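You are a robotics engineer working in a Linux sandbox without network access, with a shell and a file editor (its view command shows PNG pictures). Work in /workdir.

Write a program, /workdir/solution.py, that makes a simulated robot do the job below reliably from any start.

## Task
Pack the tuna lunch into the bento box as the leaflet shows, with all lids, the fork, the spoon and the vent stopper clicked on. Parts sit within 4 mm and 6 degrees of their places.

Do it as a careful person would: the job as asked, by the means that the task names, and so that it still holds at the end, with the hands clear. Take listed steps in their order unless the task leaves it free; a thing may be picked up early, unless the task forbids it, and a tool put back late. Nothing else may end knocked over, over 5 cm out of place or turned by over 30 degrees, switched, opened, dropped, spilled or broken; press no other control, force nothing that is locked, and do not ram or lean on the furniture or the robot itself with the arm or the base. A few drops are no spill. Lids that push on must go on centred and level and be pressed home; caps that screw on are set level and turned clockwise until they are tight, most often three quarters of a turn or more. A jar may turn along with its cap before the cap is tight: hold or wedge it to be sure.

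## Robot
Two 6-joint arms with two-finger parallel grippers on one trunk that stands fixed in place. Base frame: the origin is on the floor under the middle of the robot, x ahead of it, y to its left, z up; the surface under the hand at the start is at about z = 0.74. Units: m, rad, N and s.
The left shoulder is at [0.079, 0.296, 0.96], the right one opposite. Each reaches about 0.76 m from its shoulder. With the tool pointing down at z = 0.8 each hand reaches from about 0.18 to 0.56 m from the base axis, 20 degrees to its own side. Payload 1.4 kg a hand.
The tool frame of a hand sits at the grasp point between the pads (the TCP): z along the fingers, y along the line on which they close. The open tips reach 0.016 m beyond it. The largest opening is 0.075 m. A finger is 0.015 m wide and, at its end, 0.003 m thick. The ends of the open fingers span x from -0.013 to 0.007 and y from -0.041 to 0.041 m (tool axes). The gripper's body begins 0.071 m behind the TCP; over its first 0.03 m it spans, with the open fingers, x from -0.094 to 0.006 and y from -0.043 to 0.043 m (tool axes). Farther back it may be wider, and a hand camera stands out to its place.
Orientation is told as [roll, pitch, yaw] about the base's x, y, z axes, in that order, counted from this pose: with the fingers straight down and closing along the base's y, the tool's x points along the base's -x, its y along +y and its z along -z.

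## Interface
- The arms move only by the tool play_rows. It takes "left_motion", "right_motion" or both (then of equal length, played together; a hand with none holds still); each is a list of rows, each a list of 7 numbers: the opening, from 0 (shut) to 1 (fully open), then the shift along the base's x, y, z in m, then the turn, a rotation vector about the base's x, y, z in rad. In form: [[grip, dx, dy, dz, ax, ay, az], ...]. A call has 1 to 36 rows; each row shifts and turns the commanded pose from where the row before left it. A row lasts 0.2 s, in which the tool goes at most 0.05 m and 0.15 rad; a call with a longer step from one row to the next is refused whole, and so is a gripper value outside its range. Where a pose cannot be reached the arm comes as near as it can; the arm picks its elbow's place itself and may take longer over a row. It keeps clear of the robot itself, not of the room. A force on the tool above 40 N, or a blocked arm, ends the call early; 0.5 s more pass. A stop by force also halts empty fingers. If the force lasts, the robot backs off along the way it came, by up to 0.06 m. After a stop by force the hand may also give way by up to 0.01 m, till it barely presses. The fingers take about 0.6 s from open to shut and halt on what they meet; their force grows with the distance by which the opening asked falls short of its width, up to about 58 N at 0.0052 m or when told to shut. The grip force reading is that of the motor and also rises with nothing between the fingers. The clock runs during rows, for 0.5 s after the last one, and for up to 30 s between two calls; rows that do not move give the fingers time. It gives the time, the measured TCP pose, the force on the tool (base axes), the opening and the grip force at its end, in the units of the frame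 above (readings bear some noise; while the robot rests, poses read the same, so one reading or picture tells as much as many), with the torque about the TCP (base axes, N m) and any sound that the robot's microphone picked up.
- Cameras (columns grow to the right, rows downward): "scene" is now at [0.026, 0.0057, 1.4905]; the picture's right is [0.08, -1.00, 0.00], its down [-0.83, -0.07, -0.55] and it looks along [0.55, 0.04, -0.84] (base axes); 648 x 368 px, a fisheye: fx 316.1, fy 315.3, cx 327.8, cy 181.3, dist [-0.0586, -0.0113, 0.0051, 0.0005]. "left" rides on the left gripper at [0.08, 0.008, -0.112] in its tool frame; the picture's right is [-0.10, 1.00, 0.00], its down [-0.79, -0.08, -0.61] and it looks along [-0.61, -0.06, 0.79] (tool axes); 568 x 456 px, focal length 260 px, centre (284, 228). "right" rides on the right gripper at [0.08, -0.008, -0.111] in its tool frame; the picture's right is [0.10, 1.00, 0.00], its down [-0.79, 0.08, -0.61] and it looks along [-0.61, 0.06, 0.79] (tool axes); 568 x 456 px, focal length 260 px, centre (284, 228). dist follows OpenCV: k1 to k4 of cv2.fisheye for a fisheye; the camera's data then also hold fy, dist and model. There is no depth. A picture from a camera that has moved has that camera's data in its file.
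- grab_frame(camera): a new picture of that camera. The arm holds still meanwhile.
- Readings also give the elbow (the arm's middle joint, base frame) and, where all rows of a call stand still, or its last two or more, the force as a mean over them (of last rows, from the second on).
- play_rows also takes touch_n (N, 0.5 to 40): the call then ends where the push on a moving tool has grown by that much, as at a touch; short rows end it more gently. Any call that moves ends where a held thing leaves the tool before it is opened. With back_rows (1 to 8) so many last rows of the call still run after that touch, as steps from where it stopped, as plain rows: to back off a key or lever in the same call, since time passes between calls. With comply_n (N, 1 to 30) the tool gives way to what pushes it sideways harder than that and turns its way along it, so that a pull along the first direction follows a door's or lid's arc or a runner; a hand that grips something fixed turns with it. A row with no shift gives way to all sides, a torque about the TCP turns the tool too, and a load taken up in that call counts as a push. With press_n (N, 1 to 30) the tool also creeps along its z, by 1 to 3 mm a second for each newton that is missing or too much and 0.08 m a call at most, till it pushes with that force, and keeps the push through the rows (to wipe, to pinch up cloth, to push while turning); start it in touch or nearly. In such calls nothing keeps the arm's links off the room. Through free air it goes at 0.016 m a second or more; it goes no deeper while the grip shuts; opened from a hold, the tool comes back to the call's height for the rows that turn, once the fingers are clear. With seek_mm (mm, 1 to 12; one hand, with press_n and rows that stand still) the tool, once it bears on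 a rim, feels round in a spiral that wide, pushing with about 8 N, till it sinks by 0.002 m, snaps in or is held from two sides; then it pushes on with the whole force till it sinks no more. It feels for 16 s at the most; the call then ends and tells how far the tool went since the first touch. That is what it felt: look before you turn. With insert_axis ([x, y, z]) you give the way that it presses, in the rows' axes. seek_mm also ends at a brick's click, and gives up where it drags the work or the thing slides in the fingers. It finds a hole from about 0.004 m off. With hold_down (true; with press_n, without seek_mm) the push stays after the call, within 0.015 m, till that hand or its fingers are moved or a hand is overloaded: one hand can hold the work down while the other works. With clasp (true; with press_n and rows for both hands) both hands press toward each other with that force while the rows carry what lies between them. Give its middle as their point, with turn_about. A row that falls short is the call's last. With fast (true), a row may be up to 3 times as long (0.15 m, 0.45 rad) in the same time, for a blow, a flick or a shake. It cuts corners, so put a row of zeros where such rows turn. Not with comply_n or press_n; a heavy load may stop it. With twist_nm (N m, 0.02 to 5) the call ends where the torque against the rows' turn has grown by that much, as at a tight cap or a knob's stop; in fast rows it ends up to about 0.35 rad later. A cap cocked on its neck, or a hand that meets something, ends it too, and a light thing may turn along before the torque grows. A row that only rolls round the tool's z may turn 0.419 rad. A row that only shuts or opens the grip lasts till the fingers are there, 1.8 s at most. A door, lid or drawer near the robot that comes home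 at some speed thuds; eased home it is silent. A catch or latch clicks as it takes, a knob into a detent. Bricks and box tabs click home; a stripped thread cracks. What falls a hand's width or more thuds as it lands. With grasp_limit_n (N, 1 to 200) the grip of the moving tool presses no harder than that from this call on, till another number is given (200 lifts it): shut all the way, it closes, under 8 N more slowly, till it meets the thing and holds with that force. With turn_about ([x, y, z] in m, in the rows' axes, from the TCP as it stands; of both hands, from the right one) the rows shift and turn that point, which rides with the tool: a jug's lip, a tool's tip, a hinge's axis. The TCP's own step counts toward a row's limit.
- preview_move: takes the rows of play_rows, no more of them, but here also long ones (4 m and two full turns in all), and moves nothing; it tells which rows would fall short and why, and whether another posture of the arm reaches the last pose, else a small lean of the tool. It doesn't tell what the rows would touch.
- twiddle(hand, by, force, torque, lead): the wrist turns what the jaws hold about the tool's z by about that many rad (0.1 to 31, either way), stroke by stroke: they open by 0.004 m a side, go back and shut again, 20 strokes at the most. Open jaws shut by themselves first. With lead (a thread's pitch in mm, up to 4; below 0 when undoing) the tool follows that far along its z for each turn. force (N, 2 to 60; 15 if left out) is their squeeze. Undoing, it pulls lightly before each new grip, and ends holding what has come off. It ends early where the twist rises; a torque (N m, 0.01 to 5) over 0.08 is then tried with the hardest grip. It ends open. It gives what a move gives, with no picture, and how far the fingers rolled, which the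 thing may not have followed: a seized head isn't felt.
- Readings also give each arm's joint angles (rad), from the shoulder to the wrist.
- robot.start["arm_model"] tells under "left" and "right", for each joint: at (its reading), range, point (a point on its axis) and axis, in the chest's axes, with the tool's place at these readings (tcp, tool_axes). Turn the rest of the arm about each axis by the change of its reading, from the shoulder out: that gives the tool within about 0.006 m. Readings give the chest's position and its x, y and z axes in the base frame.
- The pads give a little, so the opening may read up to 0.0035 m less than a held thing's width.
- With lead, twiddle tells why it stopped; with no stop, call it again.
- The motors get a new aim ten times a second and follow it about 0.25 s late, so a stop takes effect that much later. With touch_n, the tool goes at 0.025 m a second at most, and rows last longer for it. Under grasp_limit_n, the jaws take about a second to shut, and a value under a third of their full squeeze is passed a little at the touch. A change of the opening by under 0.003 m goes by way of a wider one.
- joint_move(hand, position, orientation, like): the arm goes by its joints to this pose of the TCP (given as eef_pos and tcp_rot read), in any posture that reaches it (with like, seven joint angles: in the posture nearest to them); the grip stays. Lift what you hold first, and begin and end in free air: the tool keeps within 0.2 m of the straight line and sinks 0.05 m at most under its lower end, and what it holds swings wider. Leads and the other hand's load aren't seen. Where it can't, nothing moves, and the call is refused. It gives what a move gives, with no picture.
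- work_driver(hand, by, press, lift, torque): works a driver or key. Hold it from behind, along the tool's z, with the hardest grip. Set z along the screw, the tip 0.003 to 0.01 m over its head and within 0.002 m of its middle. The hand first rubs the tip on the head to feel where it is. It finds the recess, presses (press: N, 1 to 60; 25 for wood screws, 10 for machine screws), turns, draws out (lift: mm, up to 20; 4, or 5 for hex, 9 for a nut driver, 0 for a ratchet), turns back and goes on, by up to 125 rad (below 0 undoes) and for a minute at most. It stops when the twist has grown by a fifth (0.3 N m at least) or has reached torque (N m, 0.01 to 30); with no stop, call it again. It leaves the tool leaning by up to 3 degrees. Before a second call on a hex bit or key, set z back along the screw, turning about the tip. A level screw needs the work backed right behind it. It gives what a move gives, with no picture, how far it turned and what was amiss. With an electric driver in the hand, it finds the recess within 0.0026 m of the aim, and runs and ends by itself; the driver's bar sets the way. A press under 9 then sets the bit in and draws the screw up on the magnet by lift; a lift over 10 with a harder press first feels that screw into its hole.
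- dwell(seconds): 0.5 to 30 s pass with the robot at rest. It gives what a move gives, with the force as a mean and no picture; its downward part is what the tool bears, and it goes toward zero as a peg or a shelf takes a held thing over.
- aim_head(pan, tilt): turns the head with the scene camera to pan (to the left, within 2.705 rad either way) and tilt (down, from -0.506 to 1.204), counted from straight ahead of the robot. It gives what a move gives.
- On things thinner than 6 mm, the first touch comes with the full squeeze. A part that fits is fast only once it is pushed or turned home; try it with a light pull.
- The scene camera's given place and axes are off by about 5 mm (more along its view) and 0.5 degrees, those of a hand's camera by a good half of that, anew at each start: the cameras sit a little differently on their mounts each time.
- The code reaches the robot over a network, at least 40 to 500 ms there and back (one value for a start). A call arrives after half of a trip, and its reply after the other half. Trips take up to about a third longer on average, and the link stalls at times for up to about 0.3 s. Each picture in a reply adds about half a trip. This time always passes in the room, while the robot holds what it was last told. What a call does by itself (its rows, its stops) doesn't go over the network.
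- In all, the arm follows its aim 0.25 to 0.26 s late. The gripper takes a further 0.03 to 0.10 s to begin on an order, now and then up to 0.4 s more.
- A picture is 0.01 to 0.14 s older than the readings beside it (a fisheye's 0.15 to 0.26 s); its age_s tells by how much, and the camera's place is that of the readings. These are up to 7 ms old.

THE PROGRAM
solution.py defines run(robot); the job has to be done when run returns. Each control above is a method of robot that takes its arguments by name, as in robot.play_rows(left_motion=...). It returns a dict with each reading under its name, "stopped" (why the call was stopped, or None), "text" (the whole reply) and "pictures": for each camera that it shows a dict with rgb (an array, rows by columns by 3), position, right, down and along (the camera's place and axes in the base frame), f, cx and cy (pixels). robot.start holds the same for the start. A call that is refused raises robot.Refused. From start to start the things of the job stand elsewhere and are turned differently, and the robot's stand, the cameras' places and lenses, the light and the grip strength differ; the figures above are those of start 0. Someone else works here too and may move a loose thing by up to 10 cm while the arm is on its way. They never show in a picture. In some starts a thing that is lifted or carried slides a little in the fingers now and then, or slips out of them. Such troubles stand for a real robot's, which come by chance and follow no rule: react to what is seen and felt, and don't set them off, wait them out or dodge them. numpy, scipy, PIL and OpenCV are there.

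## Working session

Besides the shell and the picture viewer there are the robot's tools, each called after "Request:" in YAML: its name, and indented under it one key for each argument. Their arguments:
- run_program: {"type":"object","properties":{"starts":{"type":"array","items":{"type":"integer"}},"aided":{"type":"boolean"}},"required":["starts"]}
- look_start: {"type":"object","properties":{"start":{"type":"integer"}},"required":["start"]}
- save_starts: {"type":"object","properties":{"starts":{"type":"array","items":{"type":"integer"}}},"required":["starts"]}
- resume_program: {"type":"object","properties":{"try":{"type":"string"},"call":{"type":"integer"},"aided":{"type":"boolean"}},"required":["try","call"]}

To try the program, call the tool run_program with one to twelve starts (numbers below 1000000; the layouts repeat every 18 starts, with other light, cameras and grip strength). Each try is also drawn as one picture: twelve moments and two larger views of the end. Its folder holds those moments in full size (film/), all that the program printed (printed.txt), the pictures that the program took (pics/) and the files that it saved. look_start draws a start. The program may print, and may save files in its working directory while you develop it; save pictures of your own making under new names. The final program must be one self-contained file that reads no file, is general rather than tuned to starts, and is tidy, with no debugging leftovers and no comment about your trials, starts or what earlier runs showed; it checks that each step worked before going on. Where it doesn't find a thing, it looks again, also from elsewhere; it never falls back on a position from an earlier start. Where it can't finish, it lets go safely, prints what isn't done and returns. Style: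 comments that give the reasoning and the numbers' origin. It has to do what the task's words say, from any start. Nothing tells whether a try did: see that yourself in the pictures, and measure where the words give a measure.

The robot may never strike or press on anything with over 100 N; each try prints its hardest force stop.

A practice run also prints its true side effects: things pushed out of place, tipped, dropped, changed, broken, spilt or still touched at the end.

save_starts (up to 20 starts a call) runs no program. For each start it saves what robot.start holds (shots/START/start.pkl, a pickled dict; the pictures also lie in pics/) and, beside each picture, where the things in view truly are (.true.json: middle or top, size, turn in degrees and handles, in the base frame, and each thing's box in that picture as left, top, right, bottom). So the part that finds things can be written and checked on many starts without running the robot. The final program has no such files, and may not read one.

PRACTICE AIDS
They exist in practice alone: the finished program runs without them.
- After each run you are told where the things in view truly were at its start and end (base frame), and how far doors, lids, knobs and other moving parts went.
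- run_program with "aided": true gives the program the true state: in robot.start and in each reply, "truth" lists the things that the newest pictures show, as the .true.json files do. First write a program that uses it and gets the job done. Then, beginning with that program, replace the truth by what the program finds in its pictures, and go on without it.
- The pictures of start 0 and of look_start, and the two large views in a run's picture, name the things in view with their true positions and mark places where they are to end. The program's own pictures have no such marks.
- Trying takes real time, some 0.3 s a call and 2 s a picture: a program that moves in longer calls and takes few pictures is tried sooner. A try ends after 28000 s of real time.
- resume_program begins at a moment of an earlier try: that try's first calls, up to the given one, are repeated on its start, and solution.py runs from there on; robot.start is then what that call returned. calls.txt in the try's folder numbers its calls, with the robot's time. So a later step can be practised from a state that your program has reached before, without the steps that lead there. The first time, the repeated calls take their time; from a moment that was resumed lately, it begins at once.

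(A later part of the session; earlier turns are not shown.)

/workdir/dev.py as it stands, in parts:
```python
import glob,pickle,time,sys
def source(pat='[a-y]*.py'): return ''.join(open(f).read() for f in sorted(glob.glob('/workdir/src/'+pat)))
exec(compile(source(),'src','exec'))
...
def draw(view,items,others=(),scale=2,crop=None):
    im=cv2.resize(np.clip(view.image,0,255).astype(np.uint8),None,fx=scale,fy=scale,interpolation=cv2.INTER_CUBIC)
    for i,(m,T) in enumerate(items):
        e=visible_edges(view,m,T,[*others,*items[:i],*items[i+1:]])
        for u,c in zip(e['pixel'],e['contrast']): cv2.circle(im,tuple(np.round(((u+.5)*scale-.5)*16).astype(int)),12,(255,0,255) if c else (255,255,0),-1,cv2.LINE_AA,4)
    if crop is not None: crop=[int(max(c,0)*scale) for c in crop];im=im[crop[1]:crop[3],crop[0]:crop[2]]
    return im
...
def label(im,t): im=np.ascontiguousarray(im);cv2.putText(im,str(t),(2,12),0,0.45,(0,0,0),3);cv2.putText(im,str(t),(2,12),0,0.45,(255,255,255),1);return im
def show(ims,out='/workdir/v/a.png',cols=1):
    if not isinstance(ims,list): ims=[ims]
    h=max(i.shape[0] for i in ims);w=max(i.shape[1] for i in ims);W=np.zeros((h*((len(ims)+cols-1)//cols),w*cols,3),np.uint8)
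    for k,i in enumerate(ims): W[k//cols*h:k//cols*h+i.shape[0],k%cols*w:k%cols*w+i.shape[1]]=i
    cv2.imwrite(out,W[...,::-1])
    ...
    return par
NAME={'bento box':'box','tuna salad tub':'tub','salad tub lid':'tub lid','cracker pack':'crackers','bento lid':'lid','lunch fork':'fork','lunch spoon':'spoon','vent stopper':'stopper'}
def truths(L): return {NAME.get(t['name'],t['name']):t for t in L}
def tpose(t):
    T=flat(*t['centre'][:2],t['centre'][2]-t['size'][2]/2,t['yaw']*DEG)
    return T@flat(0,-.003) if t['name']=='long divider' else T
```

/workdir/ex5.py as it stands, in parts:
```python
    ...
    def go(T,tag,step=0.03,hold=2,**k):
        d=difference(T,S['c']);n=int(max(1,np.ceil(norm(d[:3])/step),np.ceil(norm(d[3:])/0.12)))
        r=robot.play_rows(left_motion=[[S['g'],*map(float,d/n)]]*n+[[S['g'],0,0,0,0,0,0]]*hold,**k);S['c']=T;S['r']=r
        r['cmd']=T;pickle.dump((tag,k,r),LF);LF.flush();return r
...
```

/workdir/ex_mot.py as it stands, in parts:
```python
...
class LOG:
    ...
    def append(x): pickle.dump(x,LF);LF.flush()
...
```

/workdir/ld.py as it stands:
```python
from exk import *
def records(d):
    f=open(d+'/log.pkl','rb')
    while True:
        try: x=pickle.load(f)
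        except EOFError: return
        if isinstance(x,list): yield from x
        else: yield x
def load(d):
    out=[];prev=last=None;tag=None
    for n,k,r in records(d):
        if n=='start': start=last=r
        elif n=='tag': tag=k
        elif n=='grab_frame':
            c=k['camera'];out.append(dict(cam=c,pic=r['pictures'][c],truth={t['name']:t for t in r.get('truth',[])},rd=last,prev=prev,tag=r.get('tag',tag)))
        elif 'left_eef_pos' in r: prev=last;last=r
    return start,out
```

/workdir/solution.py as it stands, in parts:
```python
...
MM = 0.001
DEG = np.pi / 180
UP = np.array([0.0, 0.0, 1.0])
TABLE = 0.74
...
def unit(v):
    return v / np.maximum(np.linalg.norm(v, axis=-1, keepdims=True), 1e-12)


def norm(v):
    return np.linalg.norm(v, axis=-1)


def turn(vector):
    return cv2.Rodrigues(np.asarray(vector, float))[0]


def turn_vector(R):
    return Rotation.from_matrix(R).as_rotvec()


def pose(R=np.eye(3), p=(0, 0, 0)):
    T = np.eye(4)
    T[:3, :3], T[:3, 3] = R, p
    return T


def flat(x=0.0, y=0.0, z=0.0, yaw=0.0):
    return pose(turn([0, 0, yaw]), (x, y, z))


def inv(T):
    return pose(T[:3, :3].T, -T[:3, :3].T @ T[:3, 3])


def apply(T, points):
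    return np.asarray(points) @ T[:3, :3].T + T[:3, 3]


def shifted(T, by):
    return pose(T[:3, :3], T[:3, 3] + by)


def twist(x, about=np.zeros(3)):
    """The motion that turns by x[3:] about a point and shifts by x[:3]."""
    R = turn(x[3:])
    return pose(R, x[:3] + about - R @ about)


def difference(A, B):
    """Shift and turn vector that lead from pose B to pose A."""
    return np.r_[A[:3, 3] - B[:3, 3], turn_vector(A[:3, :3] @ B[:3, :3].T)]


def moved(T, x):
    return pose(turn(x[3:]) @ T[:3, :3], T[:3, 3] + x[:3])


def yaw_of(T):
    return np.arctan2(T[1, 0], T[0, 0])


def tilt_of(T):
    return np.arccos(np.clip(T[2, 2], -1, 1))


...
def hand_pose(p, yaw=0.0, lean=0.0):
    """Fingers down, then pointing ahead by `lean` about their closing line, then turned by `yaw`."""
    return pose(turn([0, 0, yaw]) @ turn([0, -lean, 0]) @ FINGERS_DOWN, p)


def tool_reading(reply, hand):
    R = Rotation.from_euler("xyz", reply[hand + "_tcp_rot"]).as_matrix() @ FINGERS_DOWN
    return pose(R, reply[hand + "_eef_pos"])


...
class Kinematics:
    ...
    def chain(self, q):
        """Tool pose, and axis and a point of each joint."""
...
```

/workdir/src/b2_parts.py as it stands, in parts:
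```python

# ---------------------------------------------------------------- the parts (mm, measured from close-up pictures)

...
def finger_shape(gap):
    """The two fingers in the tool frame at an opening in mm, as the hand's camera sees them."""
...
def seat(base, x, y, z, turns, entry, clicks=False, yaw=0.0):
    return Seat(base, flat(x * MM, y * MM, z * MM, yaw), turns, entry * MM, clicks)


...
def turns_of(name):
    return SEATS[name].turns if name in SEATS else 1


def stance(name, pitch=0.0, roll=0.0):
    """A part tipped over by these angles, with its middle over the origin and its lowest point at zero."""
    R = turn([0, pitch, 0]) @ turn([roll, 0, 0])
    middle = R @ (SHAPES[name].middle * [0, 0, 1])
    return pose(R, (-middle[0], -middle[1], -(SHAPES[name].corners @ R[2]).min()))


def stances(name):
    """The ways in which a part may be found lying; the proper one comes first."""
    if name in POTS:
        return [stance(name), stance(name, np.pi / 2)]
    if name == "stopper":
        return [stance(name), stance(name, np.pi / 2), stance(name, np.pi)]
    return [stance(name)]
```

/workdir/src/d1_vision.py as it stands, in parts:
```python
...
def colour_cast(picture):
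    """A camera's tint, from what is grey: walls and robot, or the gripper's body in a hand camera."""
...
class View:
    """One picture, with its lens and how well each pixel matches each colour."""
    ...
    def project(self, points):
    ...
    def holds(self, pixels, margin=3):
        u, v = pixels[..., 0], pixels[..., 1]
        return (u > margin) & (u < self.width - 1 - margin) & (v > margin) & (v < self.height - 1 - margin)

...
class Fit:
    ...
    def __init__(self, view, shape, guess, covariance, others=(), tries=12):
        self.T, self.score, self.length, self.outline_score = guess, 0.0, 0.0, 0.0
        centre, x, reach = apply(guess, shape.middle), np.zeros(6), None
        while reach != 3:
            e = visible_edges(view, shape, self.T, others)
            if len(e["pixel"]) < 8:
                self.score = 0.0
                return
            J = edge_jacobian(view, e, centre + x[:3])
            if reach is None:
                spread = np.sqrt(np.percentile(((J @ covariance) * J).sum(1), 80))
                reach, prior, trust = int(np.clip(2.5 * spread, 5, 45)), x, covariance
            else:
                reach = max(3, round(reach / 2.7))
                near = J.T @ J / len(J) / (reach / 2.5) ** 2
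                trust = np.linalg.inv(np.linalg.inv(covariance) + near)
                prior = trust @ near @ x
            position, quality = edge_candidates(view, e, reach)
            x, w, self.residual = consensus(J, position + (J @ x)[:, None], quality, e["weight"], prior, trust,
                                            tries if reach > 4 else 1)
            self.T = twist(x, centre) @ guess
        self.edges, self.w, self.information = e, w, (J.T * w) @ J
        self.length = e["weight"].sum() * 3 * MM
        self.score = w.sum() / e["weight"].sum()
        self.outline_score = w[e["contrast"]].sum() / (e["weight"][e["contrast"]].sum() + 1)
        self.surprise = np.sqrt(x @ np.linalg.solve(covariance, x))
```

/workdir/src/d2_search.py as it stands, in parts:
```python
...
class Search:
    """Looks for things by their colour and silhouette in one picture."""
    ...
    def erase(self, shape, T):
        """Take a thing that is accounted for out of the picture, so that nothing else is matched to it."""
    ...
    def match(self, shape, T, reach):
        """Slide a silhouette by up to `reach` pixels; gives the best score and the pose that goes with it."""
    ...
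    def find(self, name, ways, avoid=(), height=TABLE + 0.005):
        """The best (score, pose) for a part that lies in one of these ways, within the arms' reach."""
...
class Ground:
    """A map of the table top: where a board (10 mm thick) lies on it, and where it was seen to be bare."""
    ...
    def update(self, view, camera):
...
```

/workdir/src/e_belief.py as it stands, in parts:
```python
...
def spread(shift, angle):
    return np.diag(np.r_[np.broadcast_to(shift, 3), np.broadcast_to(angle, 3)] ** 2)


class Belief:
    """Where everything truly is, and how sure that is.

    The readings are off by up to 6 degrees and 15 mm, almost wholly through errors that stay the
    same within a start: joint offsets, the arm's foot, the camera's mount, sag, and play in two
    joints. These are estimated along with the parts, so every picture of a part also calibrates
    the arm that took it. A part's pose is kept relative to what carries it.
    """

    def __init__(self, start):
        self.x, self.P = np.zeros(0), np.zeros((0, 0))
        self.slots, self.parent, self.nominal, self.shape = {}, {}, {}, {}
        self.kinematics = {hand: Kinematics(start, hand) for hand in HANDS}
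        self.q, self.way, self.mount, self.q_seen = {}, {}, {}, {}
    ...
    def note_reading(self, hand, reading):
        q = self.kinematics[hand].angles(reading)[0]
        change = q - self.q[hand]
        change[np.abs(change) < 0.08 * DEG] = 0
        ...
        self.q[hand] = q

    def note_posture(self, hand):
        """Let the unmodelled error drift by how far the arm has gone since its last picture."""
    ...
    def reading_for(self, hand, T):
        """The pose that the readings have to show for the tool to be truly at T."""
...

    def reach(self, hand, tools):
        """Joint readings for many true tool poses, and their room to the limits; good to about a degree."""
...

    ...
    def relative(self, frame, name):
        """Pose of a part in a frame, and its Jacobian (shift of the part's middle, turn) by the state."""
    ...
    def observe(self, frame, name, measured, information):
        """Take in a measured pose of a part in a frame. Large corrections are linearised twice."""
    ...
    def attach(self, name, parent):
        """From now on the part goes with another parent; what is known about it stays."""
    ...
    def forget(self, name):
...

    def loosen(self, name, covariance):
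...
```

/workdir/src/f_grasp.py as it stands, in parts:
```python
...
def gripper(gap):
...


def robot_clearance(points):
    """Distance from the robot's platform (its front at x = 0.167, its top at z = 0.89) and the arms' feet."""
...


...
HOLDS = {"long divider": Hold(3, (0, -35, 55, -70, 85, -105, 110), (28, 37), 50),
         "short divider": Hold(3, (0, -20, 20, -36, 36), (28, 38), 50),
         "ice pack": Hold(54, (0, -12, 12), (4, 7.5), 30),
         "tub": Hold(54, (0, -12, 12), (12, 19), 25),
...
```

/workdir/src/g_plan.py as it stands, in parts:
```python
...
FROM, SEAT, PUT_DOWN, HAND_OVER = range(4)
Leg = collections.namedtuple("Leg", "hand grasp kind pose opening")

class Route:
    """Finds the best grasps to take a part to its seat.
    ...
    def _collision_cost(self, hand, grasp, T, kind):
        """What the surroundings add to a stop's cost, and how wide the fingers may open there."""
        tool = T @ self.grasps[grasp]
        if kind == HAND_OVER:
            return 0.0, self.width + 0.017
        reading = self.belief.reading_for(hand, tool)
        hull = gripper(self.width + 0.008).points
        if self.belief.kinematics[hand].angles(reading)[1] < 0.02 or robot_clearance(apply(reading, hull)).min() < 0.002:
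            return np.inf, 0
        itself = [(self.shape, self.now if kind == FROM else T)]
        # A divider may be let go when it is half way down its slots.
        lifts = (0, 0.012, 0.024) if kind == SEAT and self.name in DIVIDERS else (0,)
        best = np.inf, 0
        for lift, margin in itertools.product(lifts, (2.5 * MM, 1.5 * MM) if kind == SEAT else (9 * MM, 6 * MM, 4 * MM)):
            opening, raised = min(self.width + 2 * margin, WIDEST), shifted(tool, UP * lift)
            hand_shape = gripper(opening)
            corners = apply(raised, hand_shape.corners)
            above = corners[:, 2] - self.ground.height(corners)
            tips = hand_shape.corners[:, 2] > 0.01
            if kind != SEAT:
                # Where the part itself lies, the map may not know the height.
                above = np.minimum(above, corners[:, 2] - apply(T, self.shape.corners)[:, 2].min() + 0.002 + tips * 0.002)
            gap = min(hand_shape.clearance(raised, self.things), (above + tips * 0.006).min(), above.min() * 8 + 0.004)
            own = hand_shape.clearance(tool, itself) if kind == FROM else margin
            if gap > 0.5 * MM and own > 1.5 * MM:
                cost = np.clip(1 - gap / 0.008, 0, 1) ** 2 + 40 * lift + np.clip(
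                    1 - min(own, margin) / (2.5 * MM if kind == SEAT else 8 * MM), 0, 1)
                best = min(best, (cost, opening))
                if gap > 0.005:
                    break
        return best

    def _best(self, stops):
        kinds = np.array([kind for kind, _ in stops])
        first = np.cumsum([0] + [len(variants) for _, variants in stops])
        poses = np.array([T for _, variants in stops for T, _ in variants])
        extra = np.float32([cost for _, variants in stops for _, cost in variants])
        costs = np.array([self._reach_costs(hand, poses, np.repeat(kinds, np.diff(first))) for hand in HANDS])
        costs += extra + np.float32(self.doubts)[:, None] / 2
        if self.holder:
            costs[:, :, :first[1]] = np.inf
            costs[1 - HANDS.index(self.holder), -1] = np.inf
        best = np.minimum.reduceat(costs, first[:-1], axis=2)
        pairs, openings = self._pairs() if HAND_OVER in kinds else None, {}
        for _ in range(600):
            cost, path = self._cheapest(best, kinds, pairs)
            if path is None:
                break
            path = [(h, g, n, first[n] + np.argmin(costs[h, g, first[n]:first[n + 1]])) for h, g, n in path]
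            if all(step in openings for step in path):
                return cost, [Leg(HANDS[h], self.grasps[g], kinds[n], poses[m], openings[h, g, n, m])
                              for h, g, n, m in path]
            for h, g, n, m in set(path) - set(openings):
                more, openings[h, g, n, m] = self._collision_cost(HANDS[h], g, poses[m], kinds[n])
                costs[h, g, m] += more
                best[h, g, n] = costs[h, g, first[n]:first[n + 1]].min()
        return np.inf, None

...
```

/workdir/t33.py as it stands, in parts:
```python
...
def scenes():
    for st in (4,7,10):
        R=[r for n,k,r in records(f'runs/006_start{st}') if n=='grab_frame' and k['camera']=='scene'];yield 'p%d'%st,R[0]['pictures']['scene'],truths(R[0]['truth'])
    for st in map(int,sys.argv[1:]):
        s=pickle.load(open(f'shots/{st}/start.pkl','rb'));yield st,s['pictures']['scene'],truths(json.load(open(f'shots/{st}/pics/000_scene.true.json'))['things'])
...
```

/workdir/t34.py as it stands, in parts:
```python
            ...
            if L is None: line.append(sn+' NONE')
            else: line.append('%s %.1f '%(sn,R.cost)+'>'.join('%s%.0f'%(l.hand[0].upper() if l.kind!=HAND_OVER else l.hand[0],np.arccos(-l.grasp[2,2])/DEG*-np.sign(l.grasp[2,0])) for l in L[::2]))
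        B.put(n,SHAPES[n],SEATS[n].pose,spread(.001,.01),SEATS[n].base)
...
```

```bash
cd /workdir; export OMP_NUM_THREADS=1 OPENBLAS_NUM_THREADS=1; python - <<'EOF'
s=open('src/g_plan.py').read()
s=s.replace('"hand grasp kind pose opening"','"hand grasp kind pose opening short"')
s=s.replace('''        """What the surroundings add to a stop's cost, and how wide the fingers may open there."""''','''        """What the surroundings add to a stop's cost; how wide the fingers may open; how far above it to let go."""''')
s=s.replace("return 0.0, self.width + 0.017","return 0.0, self.width + 0.017, 0").replace("return np.inf, 0\n","return np.inf, 0, 0\n").replace("best = np.inf, 0\n","best = np.inf, 0, 0\n")
s=s.replace('''        # A divider may be let go when it is half way down its slots.
        lifts = (0, 0.012, 0.024) if kind == SEAT and self.name in DIVIDERS else (0,)
''','''        # Where the hand has no room, a part may be let go when it is half way down its guides.
        lifts = np.array([0, 0.25, 0.5]) * self.seat.entry if kind == SEAT and self.seat.entry > 0.02 else (0,)
''').replace("best = min(best, (cost, opening))","best = min(best, (cost, opening, lift))")
s=s.replace("poses[m], openings[h, g, n, m])","poses[m], *openings[h, g, n, m])").replace("more, openings[h, g, n, m] = ","more, *openings[h, g, n, m] = ")
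open('src/g_plan.py','w').write(s)
EOF
sed -i 's/else: line.append/elif R.cost>1.0: line.append/' t34.py; (python t34.py 0 1 4 5 6 7 9 > v/p1.txt &  python t34.py 10 11 12 13 14 15 16 17 > v/p2.txt; wait); cat v/p1.txt v/p2.txt
```

```text
0 5s ice 4.1 R30>L-10 | tub 2.5 R-0>L-10 | tubL 1.9 R-0>L-20 | may 1.5 L10 | cra 1.7 R10>L-0 | lid 1.9 L-0>L-0
1 16s sho 2.4 L45 | ice 2.5 R10>L-0 | tub 1.7 R-0>L10 | tubL 2.0 R20>L-0 | cel 2.0 R40>L10
4 3s lon 1.0 L-15 | for 1.3 L-30
5 7s ice 1.7 R30 | oniL 1.3 L-10 | lid 2.0 L-0>L-0 | for 1.0 L-10 | sto 5.2 L150>L60
6 6s may 1.7 R10 | cel 1.0 R10 | oniL 1.0 R-10
7 4s ice 1.4 L-0
9 9s sho 2.3 L45 | ice 5.7 R50>L-0 | tubL 2.0 R-0>L30 | may 2.1 R40>L10 | cel 1.4 R30
10 7s cel 3.3 R-60>L20 | mayL 1.2 R20
11 3s ice 2.6 R30>L-0 | tubL 1.1 R50 | cra 1.9 R30>L-0
12 8s sho 1.4 L-30 | oni 1.9 R30>L10 | sto 1.1 L50
13 7s mayL 1.3 R-10
14 14s lon 5.5 L30>r75>l-15 | may 1.6 L40 | lid 2.0 L-0>L-0 | spo 2.5 L-0>L-0 | for 2.6 L-20>L-0
15 7s mayL 3.6 R-30>L10 | oniL 2.8 R-30>L10 | lid 1.0 L-30 | spo 2.4 L10>L-0 | for 1.2 L-30
16 13s ice 3.7 L50>L-0 | cel 1.9 L-10 | mayL 2.1 R-30>L-0 | oniL 2.7 L-20
17 10s ice 3.8 L30 | tubL 1.3 R50
```

```bash
cd /workdir; export OMP_NUM_THREADS=1 OPENBLAS_NUM_THREADS=1; cat > src/h_arm.py <<'EOF'


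# ---------------------------------------------------------------- moving one arm

class Trouble(Exception):
    """A step didn't go as planned; the part in hand is secured and tried again."""


class Arm:
    """Leads one hand along true poses, making up for the soft joints' sag and friction."""

    FRICTION = np.array([0.1, 0.2, 0.15, 0.17, 0.2, 0.14]) * DEG  # about 0.6 of the lag seen on reversing
    STIFFNESS = np.array([75, 75, 75, 10, 10, 10])  # N m per rad, from pressing on the table
    # Out of the scene camera's sight of the table; the right hand keeps away from the wall.
    PARKED = {"left": hand_pose((0.12, 0.58, 0.98), 1.35), "right": hand_pose((0.21, -0.41, 1.0), -0.75)}

    def __init__(self, robot, belief, hand):
        self.robot, self.belief, self.hand = robot, belief, hand
        self.kinematics = belief.kinematics[hand]
        self.command = tool_reading(robot.start, hand)
        self.bias, self.way = np.zeros(6), np.zeros(6)
        self.gap = self.opening = min(robot.start[hand + "_finger_gap"], WIDEST)
        self.held, self.held_gap, self.parked, self.clicks = None, 0.0, False, 0

    def tool(self):
        return self.belief.tool(self.hand)

    def _play(self, commands, rest=2, **options):
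        """Send commanded poses as rows. Gives the reason if the robot stopped early."""
        grip, poses = self.opening / WIDEST, [self.command]
        for T in commands:
            before, step = poses[-1], difference(T, poses[-1])
            count = int(max(norm(step[:3]) / 0.045, norm(step[3:]) / 0.14)) + 1
            poses += [moved(before, step * (k + 1) / count) for k in range(count)]
        poses += [poses[-1]] * rest
        self.parked = False
        for first in range(0, len(poses) - 1, 36):
            part = poses[first:first + 37]
            rows = [[grip, *map(float, difference(B, A))] for A, B in itertools.pairwise(part)]
            reply = self.robot.play_rows(**{self.hand + "_motion": rows}, **options)
            for hand in HANDS:
                self.belief.note_reading(hand, tool_reading(reply, hand))
            self.command, self.gap, self.force = part[-1], reply[self.hand + "_finger_gap"], np.array(reply[self.hand + "_contact_force"])
            self.clicks += "click" in reply["text"]
            trace_reply(self, reply)
            short = reply["stopped"] or ("fell short" in reply["text"] and "a pose was out of reach")
            if short:
                # The command then lies on the rows' line, as far along as the tool got.
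                line = [moved(A, difference(B, A) * s) for A, B in itertools.pairwise(part) for s in np.arange(20) / 20]
                reading = tool_reading(reply, self.hand)
                self.command = min(line, key=lambda T: norm(difference(T, reading) * [1, 1, 1, 0.1, 0.1, 0.1]))
                return short
        return None

    def follow(self, tools, free=True, push=0.0, rest=2, **options):
        """Go through true tool poses. In free air the error left at the end is learned as bias.

        `push` (N) adds a downward force at the fingertips by deflecting the joints just so.
        """
        arm, commands, q = self.kinematics, [], self.belief.q[self.hand]
        for T in tools:
            before, q = q, np.clip(arm.angles(self.belief.reading_for(self.hand, T))[0], arm.low + 0.01, arm.high - 0.01)
            self.way = np.clip(self.way + (q - before) / (0.15 * DEG), -1, 1)
            reached, axes, points = arm.chain(q)
            torques = -push * np.cross(axes, apply(reached, PAD) - points)[:, 2]
            command = q + self.bias + self.FRICTION * self.way + torques / self.STIFFNESS
            commands.append(arm.chain(np.clip(command, arm.low + 0.005, arm.high - 0.005))[0])
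        stopped = self._play(commands, rest, **options)
        if free and not stopped:
            self.bias = np.clip(self.bias + 0.8 * (q - self.belief.q[self.hand]), -0.1, 0.1)
        if self.held and self.gap < self.held_gap - min(0.004, 0.6 * self.held_gap):
            raise Trouble("it slipped out of the fingers")
        return stopped

    def line(self, T, step=0.015, start=None):
        start = self.tool() if start is None else start
        way = difference(T, start)
        count = int(max(norm(way[:3]) / step, norm(way[3:]) / (5 * step))) + 1
        return [moved(start, way * (k + 1) / count) for k in range(count)]

    def glide(self, T, step=0.015, **options):
        return self.follow(self.line(T, step), **options)

    def error(self, T):
        """How far the hand is from a pose; a degree counts as half a millimetre."""
        return norm(difference(T, self.tool()) * [1, 1, 0.4, 0.03, 0.03, 0.03])

    def settle(self, T, within=1.2 * MM, tries=3):
        for _ in range(tries):
            if self.error(T) > within:
                self.glide(T, rest=1)

    def lower(self, T, touch=8):
        """Move straight to T, stopping at a touch. Friction may feign one, so a stop is tried twice."""
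        for _ in range(5):
            before = self.tool()
            if not self.glide(T, 0.005, free=False, touch_n=touch, rest=0):
                return True
            if norm((self.tool() - before)[:3, 3]) < 2 * MM:
                break
        return False

    def set_fingers(self, opening, force=None):
        self.opening = min(opening, WIDEST)
        self._play([self.command], 1, **({"grasp_limit_n": force} if force else {}))

    def bulk(self):
        """Points that enclose the hand and what it holds, in the tool frame."""
        points = gripper(self.gap).hull
        if self.held:
            points = np.vstack([points, apply(self.belief.nominal[self.held], SHAPES[self.held].corners)])
        return points

    def _within_reach(self, T):
        """Draw a pose toward the shoulder until the arm gets there."""
        inward = unit(np.r_[self.kinematics.foot[:2] - T[:2, 3], 0])
        trials = np.array([shifted(T, inward * k * 0.004) for k in range(25)])
        return trials[np.argmax(self.belief.reach(self.hand, trials)[1] > 0.02)]

    def travel(self, T, floor, opening=None):
        """Rise till all that moves is above `floor`, swing round the shoulder, and come down to T."""
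        arm, points = self.kinematics, self.bulk()
        self.opening = self.opening if opening is None else min(opening, WIDEST)

        def raised(P):
            P = shifted(P, UP * max(0, floor - apply(P, points)[:, 2].min()))
            for _ in range(12):
                P = shifted(P, [0.005, 0, 0.005]) if robot_clearance(apply(P, points)).min() < 0.008 else P
            return P

        start = self.tool()
        A, B = raised(start), raised(T)
        (qa, qb), wrists = self.belief.reach(self.hand, np.array([A, B]))[0], [apply(P, -arm.tcp) - arm.foot for P in (A, B)]
        # The turn about the vertical goes the way that keeps the roll joint within its range.
        change = B[:3, :3] @ A[:3, :3].T
        about = np.arctan2(change[1, 0] - change[0, 1], change[0, 0] + change[1, 1])
        about += 2 * np.pi * np.round(((qb - qa) @ [1, 0, 0, 0, 0, -1] - about) / (2 * np.pi))
        tip = turn_vector(turn([0, 0, -about]) @ change)
        count = int(max(norm((B - A)[:3, 3]) / 0.03, abs(about) / 0.12, norm(tip) / 0.1, abs(qb[0] - qa[0]) / 0.08)) + 1
        path = self.line(A, 0.02) if norm((A - start)[:3, 3]) > 2 * MM else []
        for s in (np.arange(count) + 1) / count:
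            R = turn([0, 0, s * about]) @ turn(s * tip) @ A[:3, :3]
            azimuth, out = qa[0] + s * (qb[0] - qa[0]), (1 - s) * norm(wrists[0][:2]) + s * norm(wrists[1][:2])
            p = arm.foot + out * np.array([np.cos(azimuth), np.sin(azimuth), 0]) + R @ arm.tcp
            path.append(raised(pose(R, (p[0], p[1], (1 - s) * A[2, 3] + s * B[2, 3]))))
        path += self.line(T, 0.015, B)
        stopped = self.follow([self._within_reach(P) for P in path[:-1]] + [T], rest=3)
        if stopped:
            raise Trouble("the arm stopped on its way: " + stopped)
EOF
cat > src/i_eyes.py <<'EOF'


# ---------------------------------------------------------------- keeping track of the parts

# Parts that look alike from afar, and those whose two ends differ only in details.
LOOKALIKES = {a: b for pair in [("spoon", "fork"), *[(p, p + " lid") for p in POTS]] for a, b in (pair, pair[::-1])}
TWO_ENDED = ("box", "lid", "long divider", "spoon", "fork")
# The plainest things are sought first and then blanked out, so that the harder ones can't be mistaken for them.
SEARCH_ORDER = ["box", "lid", "ice pack", "tub lid", "crackers", *[p + " lid" for p in POTS], *POTS,
                "spoon", "fork", "long divider", "tub", "short divider", "stopper"]


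def leeway(name, shift, tilt, yaw):
    """A covariance in the part's own axes. A round part's turn about its axis can't be seen, so it is held."""
    return spread(shift, [tilt, tilt, 1e-3 if turns_of(name) == ROUND else yaw])


class Eyes:
    """Finds parts from afar by their silhouettes, and measures them closely by their edges."""

    GOOD = 0.3  # share of a shape's edges that a right fit finds: 0.4 to 0.75; wrong ones stay near 0.2

    def __init__(self, robot, belief, arms):
        self.robot, self.belief, self.arms, self.ground = robot, belief, arms, Ground()
        self.tints = {camera: colour_cast(picture) for camera, picture in robot.start["pictures"].items()}
        self.sure, self.wrong = set(), collections.defaultdict(list)
        for hand in HANDS:
            # The fingers in the first picture show how the camera sits on its mount.
            belief.shape[hand] = finger_shape(round(arms[hand].gap / MM, 1))
            fit = Fit(View(robot.start["pictures"][hand], self.tints[hand]), belief.shape[hand],
                      *belief.covariance((hand, "camera"), hand))
            if fit.score > self.GOOD:
                belief.observe((hand, "camera"), hand, fit.T, fit.information * 0.1)

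    def picture(self, camera):
        view = View(self.robot.grab_frame(camera=camera)["pictures"][camera], self.tints[camera])
        if camera == "scene":
            self.belief.head = view.given
        else:
            self.belief.note_reading(camera, view.given @ inv(self.belief.mount[camera]))
            self.belief.note_posture(camera)
        return view

    def search(self, camera):
        """Take a picture and seek all parts whose place isn't known."""
        view, belief = self.picture(camera), self.belief
        search = Search(view, belief.pose((camera, "camera")))
        self.ground.update(view, search.camera)
        for name in belief.parent:
            search.erase(SHAPES[name], belief.pose(name))
        for name in SEARCH_ORDER:
            if name not in belief.parent:
                score, T = search.find(name, stances(name)[:1], self.wrong[name])
                trace("search", camera, name, score, T)
                if score > 0.25:
                    search.erase(SHAPES[name], T)
                    self._start(name, T)

    def _start(self, name, T):
        if name == "box":  # it stands flat on the table, which is what levels the whole estimate
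            self.belief.put(name, SHAPES[name], flat(*T[:2, 3], TABLE, yaw_of(T)), leeway(name, [0.008, 0.008, 5e-4], 0.002, 0.04))
        elif name in DIVIDERS:
            self.belief.put(name, SHAPES[name], T, spread([0.01, 0.01, 0.005], [0.05, 0.02, 0.05]))
        else:  # it may lie on a board's edge, leaning by 20 degrees or so
            tilt = 0.04 if name in ("lid", "spoon", "fork") else 0.17
            self.belief.put(name, SHAPES[name], T, leeway(name, [0.01, 0.01, 0.006], tilt, 0.1))

    def lose(self, name, wrong=False):
        if wrong:
            self.wrong[name].append(self.belief.pose(name)[:3, 3])
        self.belief.forget(name)
        self.sure.discard(name)

    def look(self, hand, *wanted):
        """Take a picture with a hand's camera and measure what it shows. True if all wanted parts are seen."""
        view, belief, seen = self.picture(hand), self.belief, set()
        camera = inv(belief.pose((hand, "camera")))
        spare = []
        for name in set(belief.parent) - {"box", *wanted}:
            points = apply(camera @ belief.pose(name), SHAPES[name].corners)
            if name not in self.sure and view.holds(view.project(points)).all() and norm(points.mean(0)) < 0.3:
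                spare.append((norm(points.mean(0)), name))
        names = ["box"] * ("box" not in wanted and "box" in self.sure and "lid" not in wanted)
        for name in [*names, *wanted, *[name for _, name in sorted(spare)[:3]]]:
            if name in belief.parent:
                if self._track(view, hand, name, name in wanted) if name in self.sure else self._identify(view, hand, name):
                    seen.add(name)
        self.ground.update(view, belief.pose((hand, "camera")))
        trace_look(self, view, hand, wanted, seen)
        return seen >= set(wanted)

    def _hiders(self, hand, *without):
        """The fingers and all other parts, in the frame of a hand's camera."""
        belief = self.belief
        camera = inv(belief.pose((hand, "camera")))
        return [(SHAPES[n], camera @ belief.pose(n)) for n in belief.parent if n not in without] + [
            (finger_shape(round(self.arms[hand].gap / MM)), camera @ belief.pose(hand))]

    def _take(self, hand, name, fit):
        # Neighbouring edge points share their errors, and the model itself is good to 0.3 mm only.
        error = np.linalg.inv(fit.information * 0.15 + np.eye(6) * 1e-3) + spread(0.3 * MM, 0.002)
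        if turns_of(name) == ROUND:
            error[3:, 3:] += np.outer(fit.T[:3, 2], fit.T[:3, 2]) * 10
        self.belief.observe((hand, "camera"), name, fit.T, np.linalg.inv(error))

    def _track(self, view, hand, name, wanted):
        """Measure a part that is known already. If it has shifted, blame the part and not the arm."""
        belief, hiders = self.belief, self._hiders(hand, name)
        T, covariance = belief.covariance((hand, "camera"), name)
        fit = Fit(view, SHAPES[name], T, covariance + spread(0.5 * MM, 0.002), hiders)
        trace("track", name, fit.score, fit.length, getattr(fit, "surprise", 0))
        if fit.length < (0.01 if wanted else 0.15):
            return False
        if fit.score < self.GOOD + 0.08 or fit.surprise > 3.5:
            held = belief.parent[name] in HANDS
            slack = (leeway(name, 0.005, 0.12, 0.06) if held else
                     leeway(name, [0.006, 0.006, 0], 0, 0.05) if name == "box" else leeway(name, 0.005, 0.05, 0.1))
            axes = np.kron(np.eye(2), T[:3, :3])
            other = Fit(view, SHAPES[name], T, covariance + axes @ slack @ axes.T, hiders)
            trace("again", name, other.score, other.length)
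            if other.score > max(fit.score + 0.06 * (fit.surprise < 3.5) - 0.02, self.GOOD):
                belief.loosen(name, slack)
                fit = other
        if fit.score > self.GOOD:
            self._take(hand, name, fit)
        return fit.score > self.GOOD

    def _identify(self, view, hand, name):
        """First close look at a part: which of two lookalikes is it, which way up and which way round?"""
        belief, twin = self.belief, LOOKALIKES.get(name)
        camera, guess = belief.pose((hand, "camera")), belief.pose(name)
        search, hiders = Search(view, camera), self._hiders(hand, name)
        covariance = belief.covariance((hand, "camera"), name)[1]
        place = apply(guess, SHAPES[name].middle * [0, 0, 1])
        level = max(apply(guess, SHAPES[name].corners)[:, 2].min(), TABLE)

        def tried(kind, ways):
            guesses = [flat(*place[:2], level, yaw) @ way for way, yaw in ways]
            if SHAPES[kind].radius < 0.07:
                guesses = [T for _, T in sorted((search.match(SHAPES[kind], T, 22) for T in guesses), key=lambda t: -t[0])[:3]]
            return [(kind, T, Fit(view, SHAPES[kind], inv(camera) @ T, covariance, hiders)) for T in guesses]

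        yaws = [yaw_of(guess) + k * np.pi for k in range(1 + (name in TWO_ENDED))]
        options = [o for kind in (name, twin) if kind and kind not in self.sure for o in tried(kind, [(stance(kind), y) for y in yaws])]
        for way in stances(name)[1:]:
            if name == "stopper" or max(o[2].score for o in options) < 0.45:
                options += tried(name, [(way, k * np.pi / 6) for k in range(12 if abs(way[2, 2]) < 0.5 else 1)])
        kind, T, fit = max(options, key=lambda o: o[2].score)
        trace("identify", name, [(o[0][-4:], round(o[1][2, 2]), round(o[2].score, 3), round(o[2].length, 2)) for o in options])
        if fit.score < self.GOOD:
            return False
        if kind != name:
            if kind in belief.parent:
                self._start(name, belief.pose(kind))
            else:
                self.lose(name)
        self._start(kind, T)
        self._take(hand, kind, fit)
        self.sure.add(kind)
        self.rest_on_ground(kind)
        return kind == name

    def rest_on_ground(self, name):
        """A part that seems to stand about level on the table or a board does so exactly."""
        T = self.belief.pose(name)
        level = TABLE + 0.01 * (T[2, 3] > TABLE + 0.005)
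        if name not in ("box", "spoon", "fork", *DIVIDERS) and tilt_of(T) < 3.5 * DEG:
            known = abs(T[2, 3] - level) < 0.003 and abs(self.ground.height(T[:3, 3]) - level) < 0.005
            self.belief.observe(None, name, flat(*T[:2, 3], level, yaw_of(T)), np.diag([0, 0, known / 1e-3, 100, 100, 0]) ** 2)
EOF
cat > src/j_job.py <<'EOF'


# ---------------------------------------------------------------- the job

class Job:
    def __init__(self, robot):
        self.robot, self.belief = robot, Belief(robot.start)
        self.arms = {hand: Arm(robot, self.belief, hand) for hand in HANDS}
        self.eyes = Eyes(robot, self.belief, self.arms)
        self.done, self.shunned = [], []

    # -------------------------------------------------------- getting about

    def floor(self, arm):
        """The height above which a hand and its load pass over everything."""
        belief = self.belief
        tops = [apply(belief.pose(n), SHAPES[n].corners)[:, 2].max() for n in belief.parent if n != arm.held]
        return max(tops + [TABLE + 0.062]) + 0.025

    def park(self, arm):
        if not arm.parked:
            arm.travel(Arm.PARKED[arm.hand], self.floor(arm), None if arm.held else 0.05)
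            arm.parked = True

    def go(self, arm, T, opening=None):
        """Travel to a pose; the other arm makes way first, unless it is holding out a part."""
        for other in self.arms.values():
            if other is not arm and not other.held:
                self.park(other)
        arm.travel(T, self.floor(arm), opening)

    def viewpoint(self, hand, point, distance, like, turn_by=0.0):
        """A reachable pose from which the hand's camera sees a point, turned about as the pose `like`."""
        mount = self.belief.mount[hand]
        ahead = apply(mount, unit(np.array([0, -0.3, 1])) * distance)  # clear of the fingers in the picture
        tools = np.array([hand_pose(point, yaw * DEG, lean * DEG) @ flat(*-ahead * scale)
                          for yaw in range(0, 360, 10) for lean in range(-20, 61, 10) for scale in (1, 1.2, 1.5)])
        farther = np.tile([0, 0.5, 1.2], len(tools) // 3)
        tools[:, 2, 3] += np.maximum(self.floor(self.arms[hand]) + 0.01 - tools[:, 2, 3], 0)
        hull = gripper(WIDEST).hull @ tools[:, :3, :3].transpose(0, 2, 1) + tools[:, None, :3, 3]
        angle = np.arccos(np.clip((np.einsum("nij,ij->n", tools[:, :3, :3], like[:3, :3]) - 1) / 2, -1, 1))
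        room = self.belief.reach(hand, tools)[1]
        cost = np.abs(angle - turn_by) + farther + np.exp(-room / 0.1) + 0.8 * (1 + tools[:, 2, 2])
        cost[(room < 0.06) | (robot_clearance(hull).min(1) < 0.025)] = np.inf
        return tools[np.argmin(cost)] if np.isfinite(cost.min()) else None

    def inspect(self, hand, name, like, turn_by=0.0):
        shape = SHAPES[name]
        T = self.viewpoint(hand, apply(self.belief.pose(name), shape.middle), 0.19 + 0.5 * shape.radius, like, turn_by)
        if T is None:
            return False
        self.go(self.arms[hand], T, WIDEST)
        return self.eyes.look(hand, name)

    def survey(self):
        for arm in self.arms.values():
            self.park(arm)
        self.eyes.search("scene")

    def locate(self, name):
        """Make sure that there is a guess of where a part lies: from the head, then from the hands."""
        if name not in self.belief.parent:
            self.survey()
        spots = [(x, y) for y in (0.45, 0.25, 0.62, 0.05, -0.15, -0.35) for x in (0.55, 0.3)]
        for x, y in spots if name in ("stopper", "lid", "spoon", "fork", *DIVIDERS) else spots[::-1]:
            if name not in self.belief.parent:
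                hand = "left" if y > 0 else "right"
                T = self.viewpoint(hand, np.array([x, y, TABLE]), 0.3, hand_pose((0, 0, 0)))
                if T is not None:
                    self.go(self.arms[hand], T, WIDEST)
                    self.eyes.search(hand)
        if name not in self.belief.parent:
            self.eyes.wrong[name].clear()
            raise Trouble("it is nowhere to be seen")

    def calibrate(self):
        """Each hand looks at the box from several sides. That tells the box's place and the arms' errors."""
        self.robot.aim_head(pan=0.0, tilt=1.05)
        self.locate("box")
        for hand in HANDS:
            arm = self.arms[hand]
            toward = self.belief.pose("box")[:2, 3] - arm.kinematics.foot[:2]
            for yaw in (0.0, -1.1, 1.1):
                seen = self.inspect(hand, "box", hand_pose((0, 0, 0), np.arctan2(toward[1], toward[0]) + yaw))
                trace("calibrate", hand, seen)
        if "box" not in self.eyes.sure:
            raise Trouble("the box can't be made out")

    # -------------------------------------------------------- one part

    def route(self, name):
        route = Route(self.belief, self.eyes.ground, name, self.shunned)
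        legs = route.find()
        trace("route", name, route.cost, legs and [(l.hand, l.kind, round(np.arccos(-l.grasp[2, 2]) / DEG), (l.pose @ l.grasp)[:3, 3], round(l.opening * 1000), l.short) for l in legs])
        return legs

    def fetch(self, name):
        """Find a part, look at it closely and pick it up."""
        belief, eyes = self.belief, self.eyes
        self.locate(name)
        if name not in eyes.sure:
            legs = self.route(name)
            hand = legs[0].hand if legs else "left" if belief.pose(name)[1, 3] > 0 else "right"
            like = legs[0].pose @ legs[0].grasp if legs else hand_pose((0, 0, 0))
            if not self.inspect(hand, name, like, 1.0 * (name in DIVIDERS)):
                if name in belief.parent and not self.inspect(hand, name, like, 0.6):
                    if name in belief.parent:
                        eyes.lose(name, wrong=True)
                if name not in eyes.sure:
                    raise Trouble("it isn't where it seemed to be")
        for _ in range(3):
            legs = self.route(name)
            if not legs:
                eyes.sure.discard(name)
                raise Trouble("no way was found to take it to its place")
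            leg, planned = legs[0], belief.pose(name)
            arm, grasp = self.arms[leg.hand], inv(planned) @ leg.pose @ leg.grasp
            self.go(arm, self.before_grasp(name, planned @ grasp), leg.opening)
            if not eyes.look(leg.hand, name):
                eyes.lose(name)
                raise Trouble("it has gone from its place")
            if norm(difference(belief.pose(name), planned) * [1, 1, 1, 0.05, 0.05, 0.05]) < 0.005:
                break
        tool = belief.pose(name) @ grasp
        self.shunned.append((leg.hand, tool, 0.7))
        arm.settle(self.before_grasp(name, tool), 1.5 * MM)
        if not arm.lower(tool) and norm((arm.tool() - tool)[:3, 3]) > 0.004:
            raise Trouble("the fingers met something")
        arm.settle(tool, 1.2 * MM, 2)
        self.take(arm, name)
        self.shunned.pop()

    def before_grasp(self, name, tool):
        """The pose from which the fingers slide down over a part: their tips 12 mm above its top."""
        way = unit(UP - tool[:3, 1] * tool[2, 1])
        top = (apply(self.belief.pose(name), SHAPES[name].corners) @ way).max()
        return shifted(tool, way * (top + 0.012 - (apply(tool, gripper(WIDEST).corners) @ way)[
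            gripper(WIDEST).corners[:, 2] >= 0].min()))

    def take(self, arm, name):
        """Shut the fingers on a part. It comes to lie flat against them and midway between them."""
        belief, hold = self.belief, HOLDS[name]
        arm.set_fingers(0.0, hold.force)
        trace("gap", name, arm.gap, belief.relative(arm.hand, name)[0])
        if not hold.width * MM - 0.004 < arm.gap < hold.width * MM + 0.003:
            self.eyes.sure.discard(name)
            raise Trouble("the fingers didn't close on it properly")
        T = inv(arm.tool()) @ belief.pose(name)
        across = T[1, :3] * [1, 1, 0]  # the closing line in the part's axes
        if turns_of(name) != ROUND:
            across = np.round(unit(across) * 0.7072)
        across, pad = T[:3, :3] @ unit(across), PAD * 0.5
        T = twist(np.r_[0, 0, 0, unit(np.cross(across, [0, 1, 0])) * np.arccos(min(across[1], 1))], pad) @ T
        T[1, 3] = 0
        axes = np.kron(np.eye(2), T[:3, :3].T)
        belief.put(name, SHAPES[name], T, axes @ spread([0.0012, 0.0004, 0.0012], [0.012, 0.03, 0.012]) @ axes.T, arm.hand)
        arm.held, arm.held_gap = name, arm.gap

    def let_go(self, arm, opening, parent=None, away=UP):
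        name, belief = arm.held, self.belief
        arm.held = None
        if belief.parent[name] == arm.hand:
            belief.attach(name, parent)
            belief.loosen(name, leeway(name, 0.001, 0.02, 0.015))
        arm.set_fingers(opening)
        arm.glide(shifted(arm.tool(), away * 0.04), 0.01)

    def in_hand(self, arm):
        return inv(arm.tool()) @ self.belief.pose(arm.held)

    def put_down(self, arm, leg):
        name = arm.held
        self.go(arm, shifted(leg.pose, UP * 0.015) @ inv(self.in_hand(arm)))
        self.belief.loosen(name, leeway(name, 0.001, 0.02, 0.01))
        self.eyes.look(arm.hand, name)
        arm.settle(shifted(leg.pose, UP * 0.012) @ inv(self.in_hand(arm)), 2 * MM, 1)
        arm.lower(shifted(leg.pose, -UP * 0.014) @ inv(self.in_hand(arm)), 4)
        self.let_go(arm, leg.opening)
        if tilt_of(leg.pose) > 3 * DEG:  # it has settled on its own
            self.eyes.sure.discard(name)
            self.eyes._start(name, flat(*leg.pose[:2, 3], leg.pose[2, 3]) @ stance(name))

    def hand_over(self, giver, leg, taking):
        name, taker, belief = giver.held, self.arms[taking.hand], self.belief
        self.go(giver, leg.pose @ inv(self.in_hand(giver)))
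        back = flat(0, 0, -0.06)
        self.go(taker, belief.pose(name) @ taking.grasp @ back, taking.opening)
        belief.loosen(name, leeway(name, 0.001, 0.02, 0.01))
        self.eyes.look(taker.hand, name)
        taker.settle(belief.pose(name) @ taking.grasp @ back, 2 * MM)
        if not taker.lower(belief.pose(name) @ taking.grasp):
            taker.glide(taker.tool() @ back)
            raise Trouble("the other hand couldn't get at it")
        taker.settle(belief.pose(name) @ taking.grasp, 1.5 * MM, 2)
        self.take(taker, name)
        self.let_go(giver, leg.opening, away=-giver.tool()[:3, 2])
        giver.glide(giver.tool() @ flat(0, 0, -0.03))
        self.park(giver)

    def seat(self, arm, leg):
        """Bring the held part over its seat, feel it in and press it home."""
        name, belief, eyes = arm.held, self.belief, self.eyes
        seat = SEATS[name]
        at = inv(belief.pose(seat.base)) @ leg.pose

        def tool_at(height, x=0.0, y=0.0, yaw=0.0):
            return belief.pose(seat.base) @ at @ flat(x, y, height, yaw) @ inv(self.in_hand(arm))

        def offset():
            return difference(inv(belief.pose(seat.base) @ at) @ belief.pose(name), np.eye(4))

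        def aim(height):
            belief.loosen(name, leeway(name, 0.0007, 0.015, 0.005))
            belief.loosen("box", leeway("box", [0.0007, 0.0007, 0], 0, 0.003))
            seen = eyes.look(arm.hand, *[seat.base, name])
            arm.settle(tool_at(height), 0.8 * MM, 4)
            trace("aimed", seen, offset() * [1e3, 1e3, 1e3, 57, 57, 57])

        rim = max(TABLE + SHAPES["box"].high[2] - leg.pose[2, 3], seat.entry)
        hover = (rim if name in DIVIDERS else seat.entry) + 0.006
        self.go(arm, tool_at(rim + 0.015))
        aim(max(hover, min(rim, hover + 0.02)))
        arm.glide(tool_at(hover))
        aim(hover)
        height, end = hover, leg.short
        for attempt in range(12):
            goal = max(height - (0.011 if height > seat.entry - 0.004 else 0.02), end - 0.003)
            arm.glide(tool_at(goal), 0.004, free=False)
            height = offset()[2]
            trace("down", goal * 1000, offset() * [1e3, 1e3, 1e3, 57, 57, 57], arm.force)
            if height < end + 0.002:
                break
            if height > goal + 0.0035:
                radius = 0.003 + 0.001 * (attempt % 4)
                angles = np.linspace(0, 4 * np.pi, 17)
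                arm.follow([tool_at(height - 0.004, *(radius * np.sin(a / 4) ** 0.5 * np.array([np.cos(a), np.sin(a)])))
                            for a in angles[:-1]] + [tool_at(height - 0.005)], free=False)
                height = offset()[2]
                trace("wiggled", offset() * [1e3, 1e3, 1e3, 57, 57, 57], arm.force)
                if seat.clicks:
                    break
        if seat.clicks:
            clicks = arm.clicks
            for push in (8, 16, 24, 32):
                if arm.clicks == clicks:
                    arm.follow([tool_at(0.0)], free=False, push=push, rest=3)
                    trace("pressed", push, arm.clicks - clicks, offset() * [1e3, 1e3, 1e3, 57, 57, 57], arm.force)
            arm.glide(arm.tool(), free=False)
        self.let_go(arm, leg.opening, seat.base)
        belief.loosen("box", leeway("box", [0.001, 0.001, 0], 0, 0.005))
        belief.loosen(name, leeway(name, [0.001, 0.001, 0.002 + leg.short], 0.02, 0.01))
        eyes.look(arm.hand, name)
        trace("seated", name, offset() * [1e3, 1e3, 1e3, 57, 57, 57])

    def pack(self, name):
        for _ in range(8):
            holder = next((arm for arm in self.arms.values() if arm.held), None)
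            if not holder:
                self.fetch(name)
                continue
            legs = self.route(name)
            if not legs:
                raise Trouble("no way was found to go on")
            if legs[0].kind == SEAT:
                return self.seat(holder, legs[0])
            if legs[0].kind == PUT_DOWN:
                self.put_down(holder, legs[0])
            else:
                self.hand_over(holder, legs[0], legs[1])
        raise Trouble("it went from hand to hand without getting to its place")

    def run(self):
        if "box" not in self.eyes.sure:
            self.calibrate()
        for name in SEATS:
            if name not in self.done:
                trace_checkpoint(self, name)
                for _ in range(3):
                    try:
                        self.pack(name)
                        break
                    except Trouble as trouble:
                        print(name, trouble)
                        trace("TROUBLE", name, str(trouble))
                        if any(arm.held for arm in self.arms.values()):
                            return
                        for arm in self.arms.values():
                            if arm.opening == 0:
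                                arm.set_fingers(0.07)
                self.done.append(name)
        for arm in self.arms.values():
            self.park(arm)


def run(robot):
    Job(robot).run()
EOF
cat > devtail.py <<'EOF'


# ================= development only =================
import pickle,time,os,traceback
_T=open('trace.txt','w');_L=open('log.pkl','wb');_S=dict(calls=0,t0=time.time(),time=0,truth={},pic=0)
np.set_printoptions(linewidth=250,suppress=True,precision=1)
def _f(a):
    if isinstance(a,np.ndarray) and a.shape==(4,4): return '<%s %s>'%(a[:3,3]*1000,np.degrees(Rotation.from_matrix(a[:3,:3]).as_euler('xyz')))
    if isinstance(a,(float,np.floating)): return '%.3f'%a
    if isinstance(a,np.ndarray) and a.shape==(3,) and 0.7<a[2]<1.2 and abs(a[0])<1: return str(np.round(a*1000).astype(int))
    if isinstance(a,(list,tuple)): return '('+' '.join(map(_f,a))+')'
    return str(a)
def trace(*a): print('%d'%_S['calls'],*map(_f,a),file=_T,flush=True)
def trace_reply(arm,r):
    x=[l for l in r['text'].split('\n') if l and not l.startswith(('left_','right_','chest','head','time','left joints allow','right joints allow','truth'))]
    if x: trace('reply',arm.hand,' / '.join(x)[:150].replace('the force on the tool changed by as much as was asked; the commanded pose now lies on the row\'s line, as far along as the tool got','touch'))
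def trace_look(eyes,view,hand,wanted,seen):
    B=eyes.belief;C=inv(B.pose((hand,'camera')))
    pickle.dump(('look',dict(call=_S['calls'],pic=_S['pic'],hand=hand,wanted=wanted,seen=seen,tint=eyes.tints[hand],gap=eyes.arms[hand].gap,tool=C@B.pose(hand),camera=inv(C),W={n:C@B.pose(n) for n in B.parent}),{}),_L);_L.flush()
    trace('look',hand,'pic',_S['pic'],wanted,'MISSING' if set(wanted)-seen else '')
_BK=('x','P','slots','parent','nominal','q','way','mount','q_seen','head');_AK=('command','bias','way','gap','opening','held','held_gap','parked','clicks')
def trace_checkpoint(job,name):
    trace('=====',name,'sim %.0f real %.0f cpu %.0f'%(_S['time'],time.time()-_S['t0'],time.process_time()))
    e=job.eyes;pickle.dump(dict(B={k:getattr(job.belief,k) for k in _BK},A={h:{k:getattr(a,k) for k in _AK} for h,a in job.arms.items()},E=(e.tints,e.sure,dict(e.wrong),np.packbits(e.ground.board),np.packbits(e.ground.bare)),done=job.done,calls=_S['calls'],start=_S['start'],pic=_S['pic']),open('ck_%d.pkl'%_S['calls'],'wb'))
class _Rec:
    def __init__(s,r): s.r=r;s.start=r.start;s.Refused=r.Refused
    def __getattr__(s,n):
        f=getattr(s.r,n)
        def g(**k):
            r=f(**k);_S['calls']+=1;_S['time']=r.get('time_s',_S['time']);_S['pic']+=n=='grab_frame';pickle.dump((n,k,r),_L);return r
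        return g
def run(robot):
    robot=_Rec(robot)
    if RESUME:
        c=pickle.load(open(RESUME,'rb'));robot.start=c['start'];_S.update(calls=c['calls'],pic=c['pic'])
    _S['start']=robot.start;pickle.dump(('start',{},robot.start),_L);job=Job(robot)
    if RESUME:
        B=job.belief;B.__dict__.update(c['B']);B.shape.update({n:SHAPES[n] for n in B.nominal})
        for h,a in c['A'].items(): job.arms[h].__dict__.update(a)
        e=job.eyes;e.tints,e.sure,w,b,b2=c['E'];e.wrong.update(w);e.ground.board,e.ground.bare=[np.unpackbits(x)[:250*560].reshape(250,560)>0 for x in(b,b2)];job.done=c['done']
    if STOP:
        for n in list(SEATS)[list(SEATS).index(STOP)+1:]: job.done.append(n)
    try: job.run()
    except Exception: trace(traceback.format_exc());print(traceback.format_exc()[-600:])
    trace('END','sim %.0f real %.0f cpu %.0f'%(_S['time'],time.time()-_S['t0'],time.process_time()));_L.flush()
EOF
cat > build.py <<'EOF'
"""build.py [dev [resume=path] [stop=name]] | final"""
import sys,glob,re
src=''.join(open(f).read() for f in sorted(glob.glob('/workdir/src/[a-y]*.py')))
o=dict(a.split('=',1) for a in sys.argv[2:])
if sys.argv[1]=='dev': src+='\nRESUME=%r;STOP=%r\n'%(o.get('resume') and '/workdir/'+o['resume'],o.get('stop'))+open('/workdir/devtail.py').read()
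else: src=open('/workdir/src/z_head.txt').read()+re.sub(r'(?m)^ *trace\w*\(.*\n','',src)
compile(src,'solution.py','exec');open('/workdir/solution.py','w').write(src)
EOF
cat >> dev.py <<'EOF'
def trace(*a): pass
trace_reply=trace_look=trace_checkpoint=trace
EOF
cat > looks.py <<'EOF'
"""looks.py run pic... : overlay of believed poses"""
from dev import *
d=glob.glob('runs/'+sys.argv[1]+'*')[0];want=[int(a) for a in sys.argv[2:] if a.isdigit()];ims=[];raw='raw' in sys.argv;sc=2 if 'big' in sys.argv else 1
for n,k,r in records(d):
    if n=='grab_frame': pic=r['pictures'][k['camera']]
    if n=='look' and k['pic'] in want:
        v=View(pic,k['tint']);it=[(SHAPES[m],T) for m,T in k['W'].items() if m in k['wanted']];ot=[(SHAPES[m],T) for m,T in k['W'].items() if m not in k['wanted']]+[(finger_shape(round(k['gap']*1000)),k['tool'])]
        ims.append(label(draw(v,[] if raw else it,ot,sc,(0,0,568,320)),'%d %s'%(k['pic'],k['wanted'])))
show(ims,cols=min(len(ims),3 if sc==1 else 1 if len(ims)<3 else 2))
EOF
python build.py dev "stop=tub lid"
```

```text
(no output)
```

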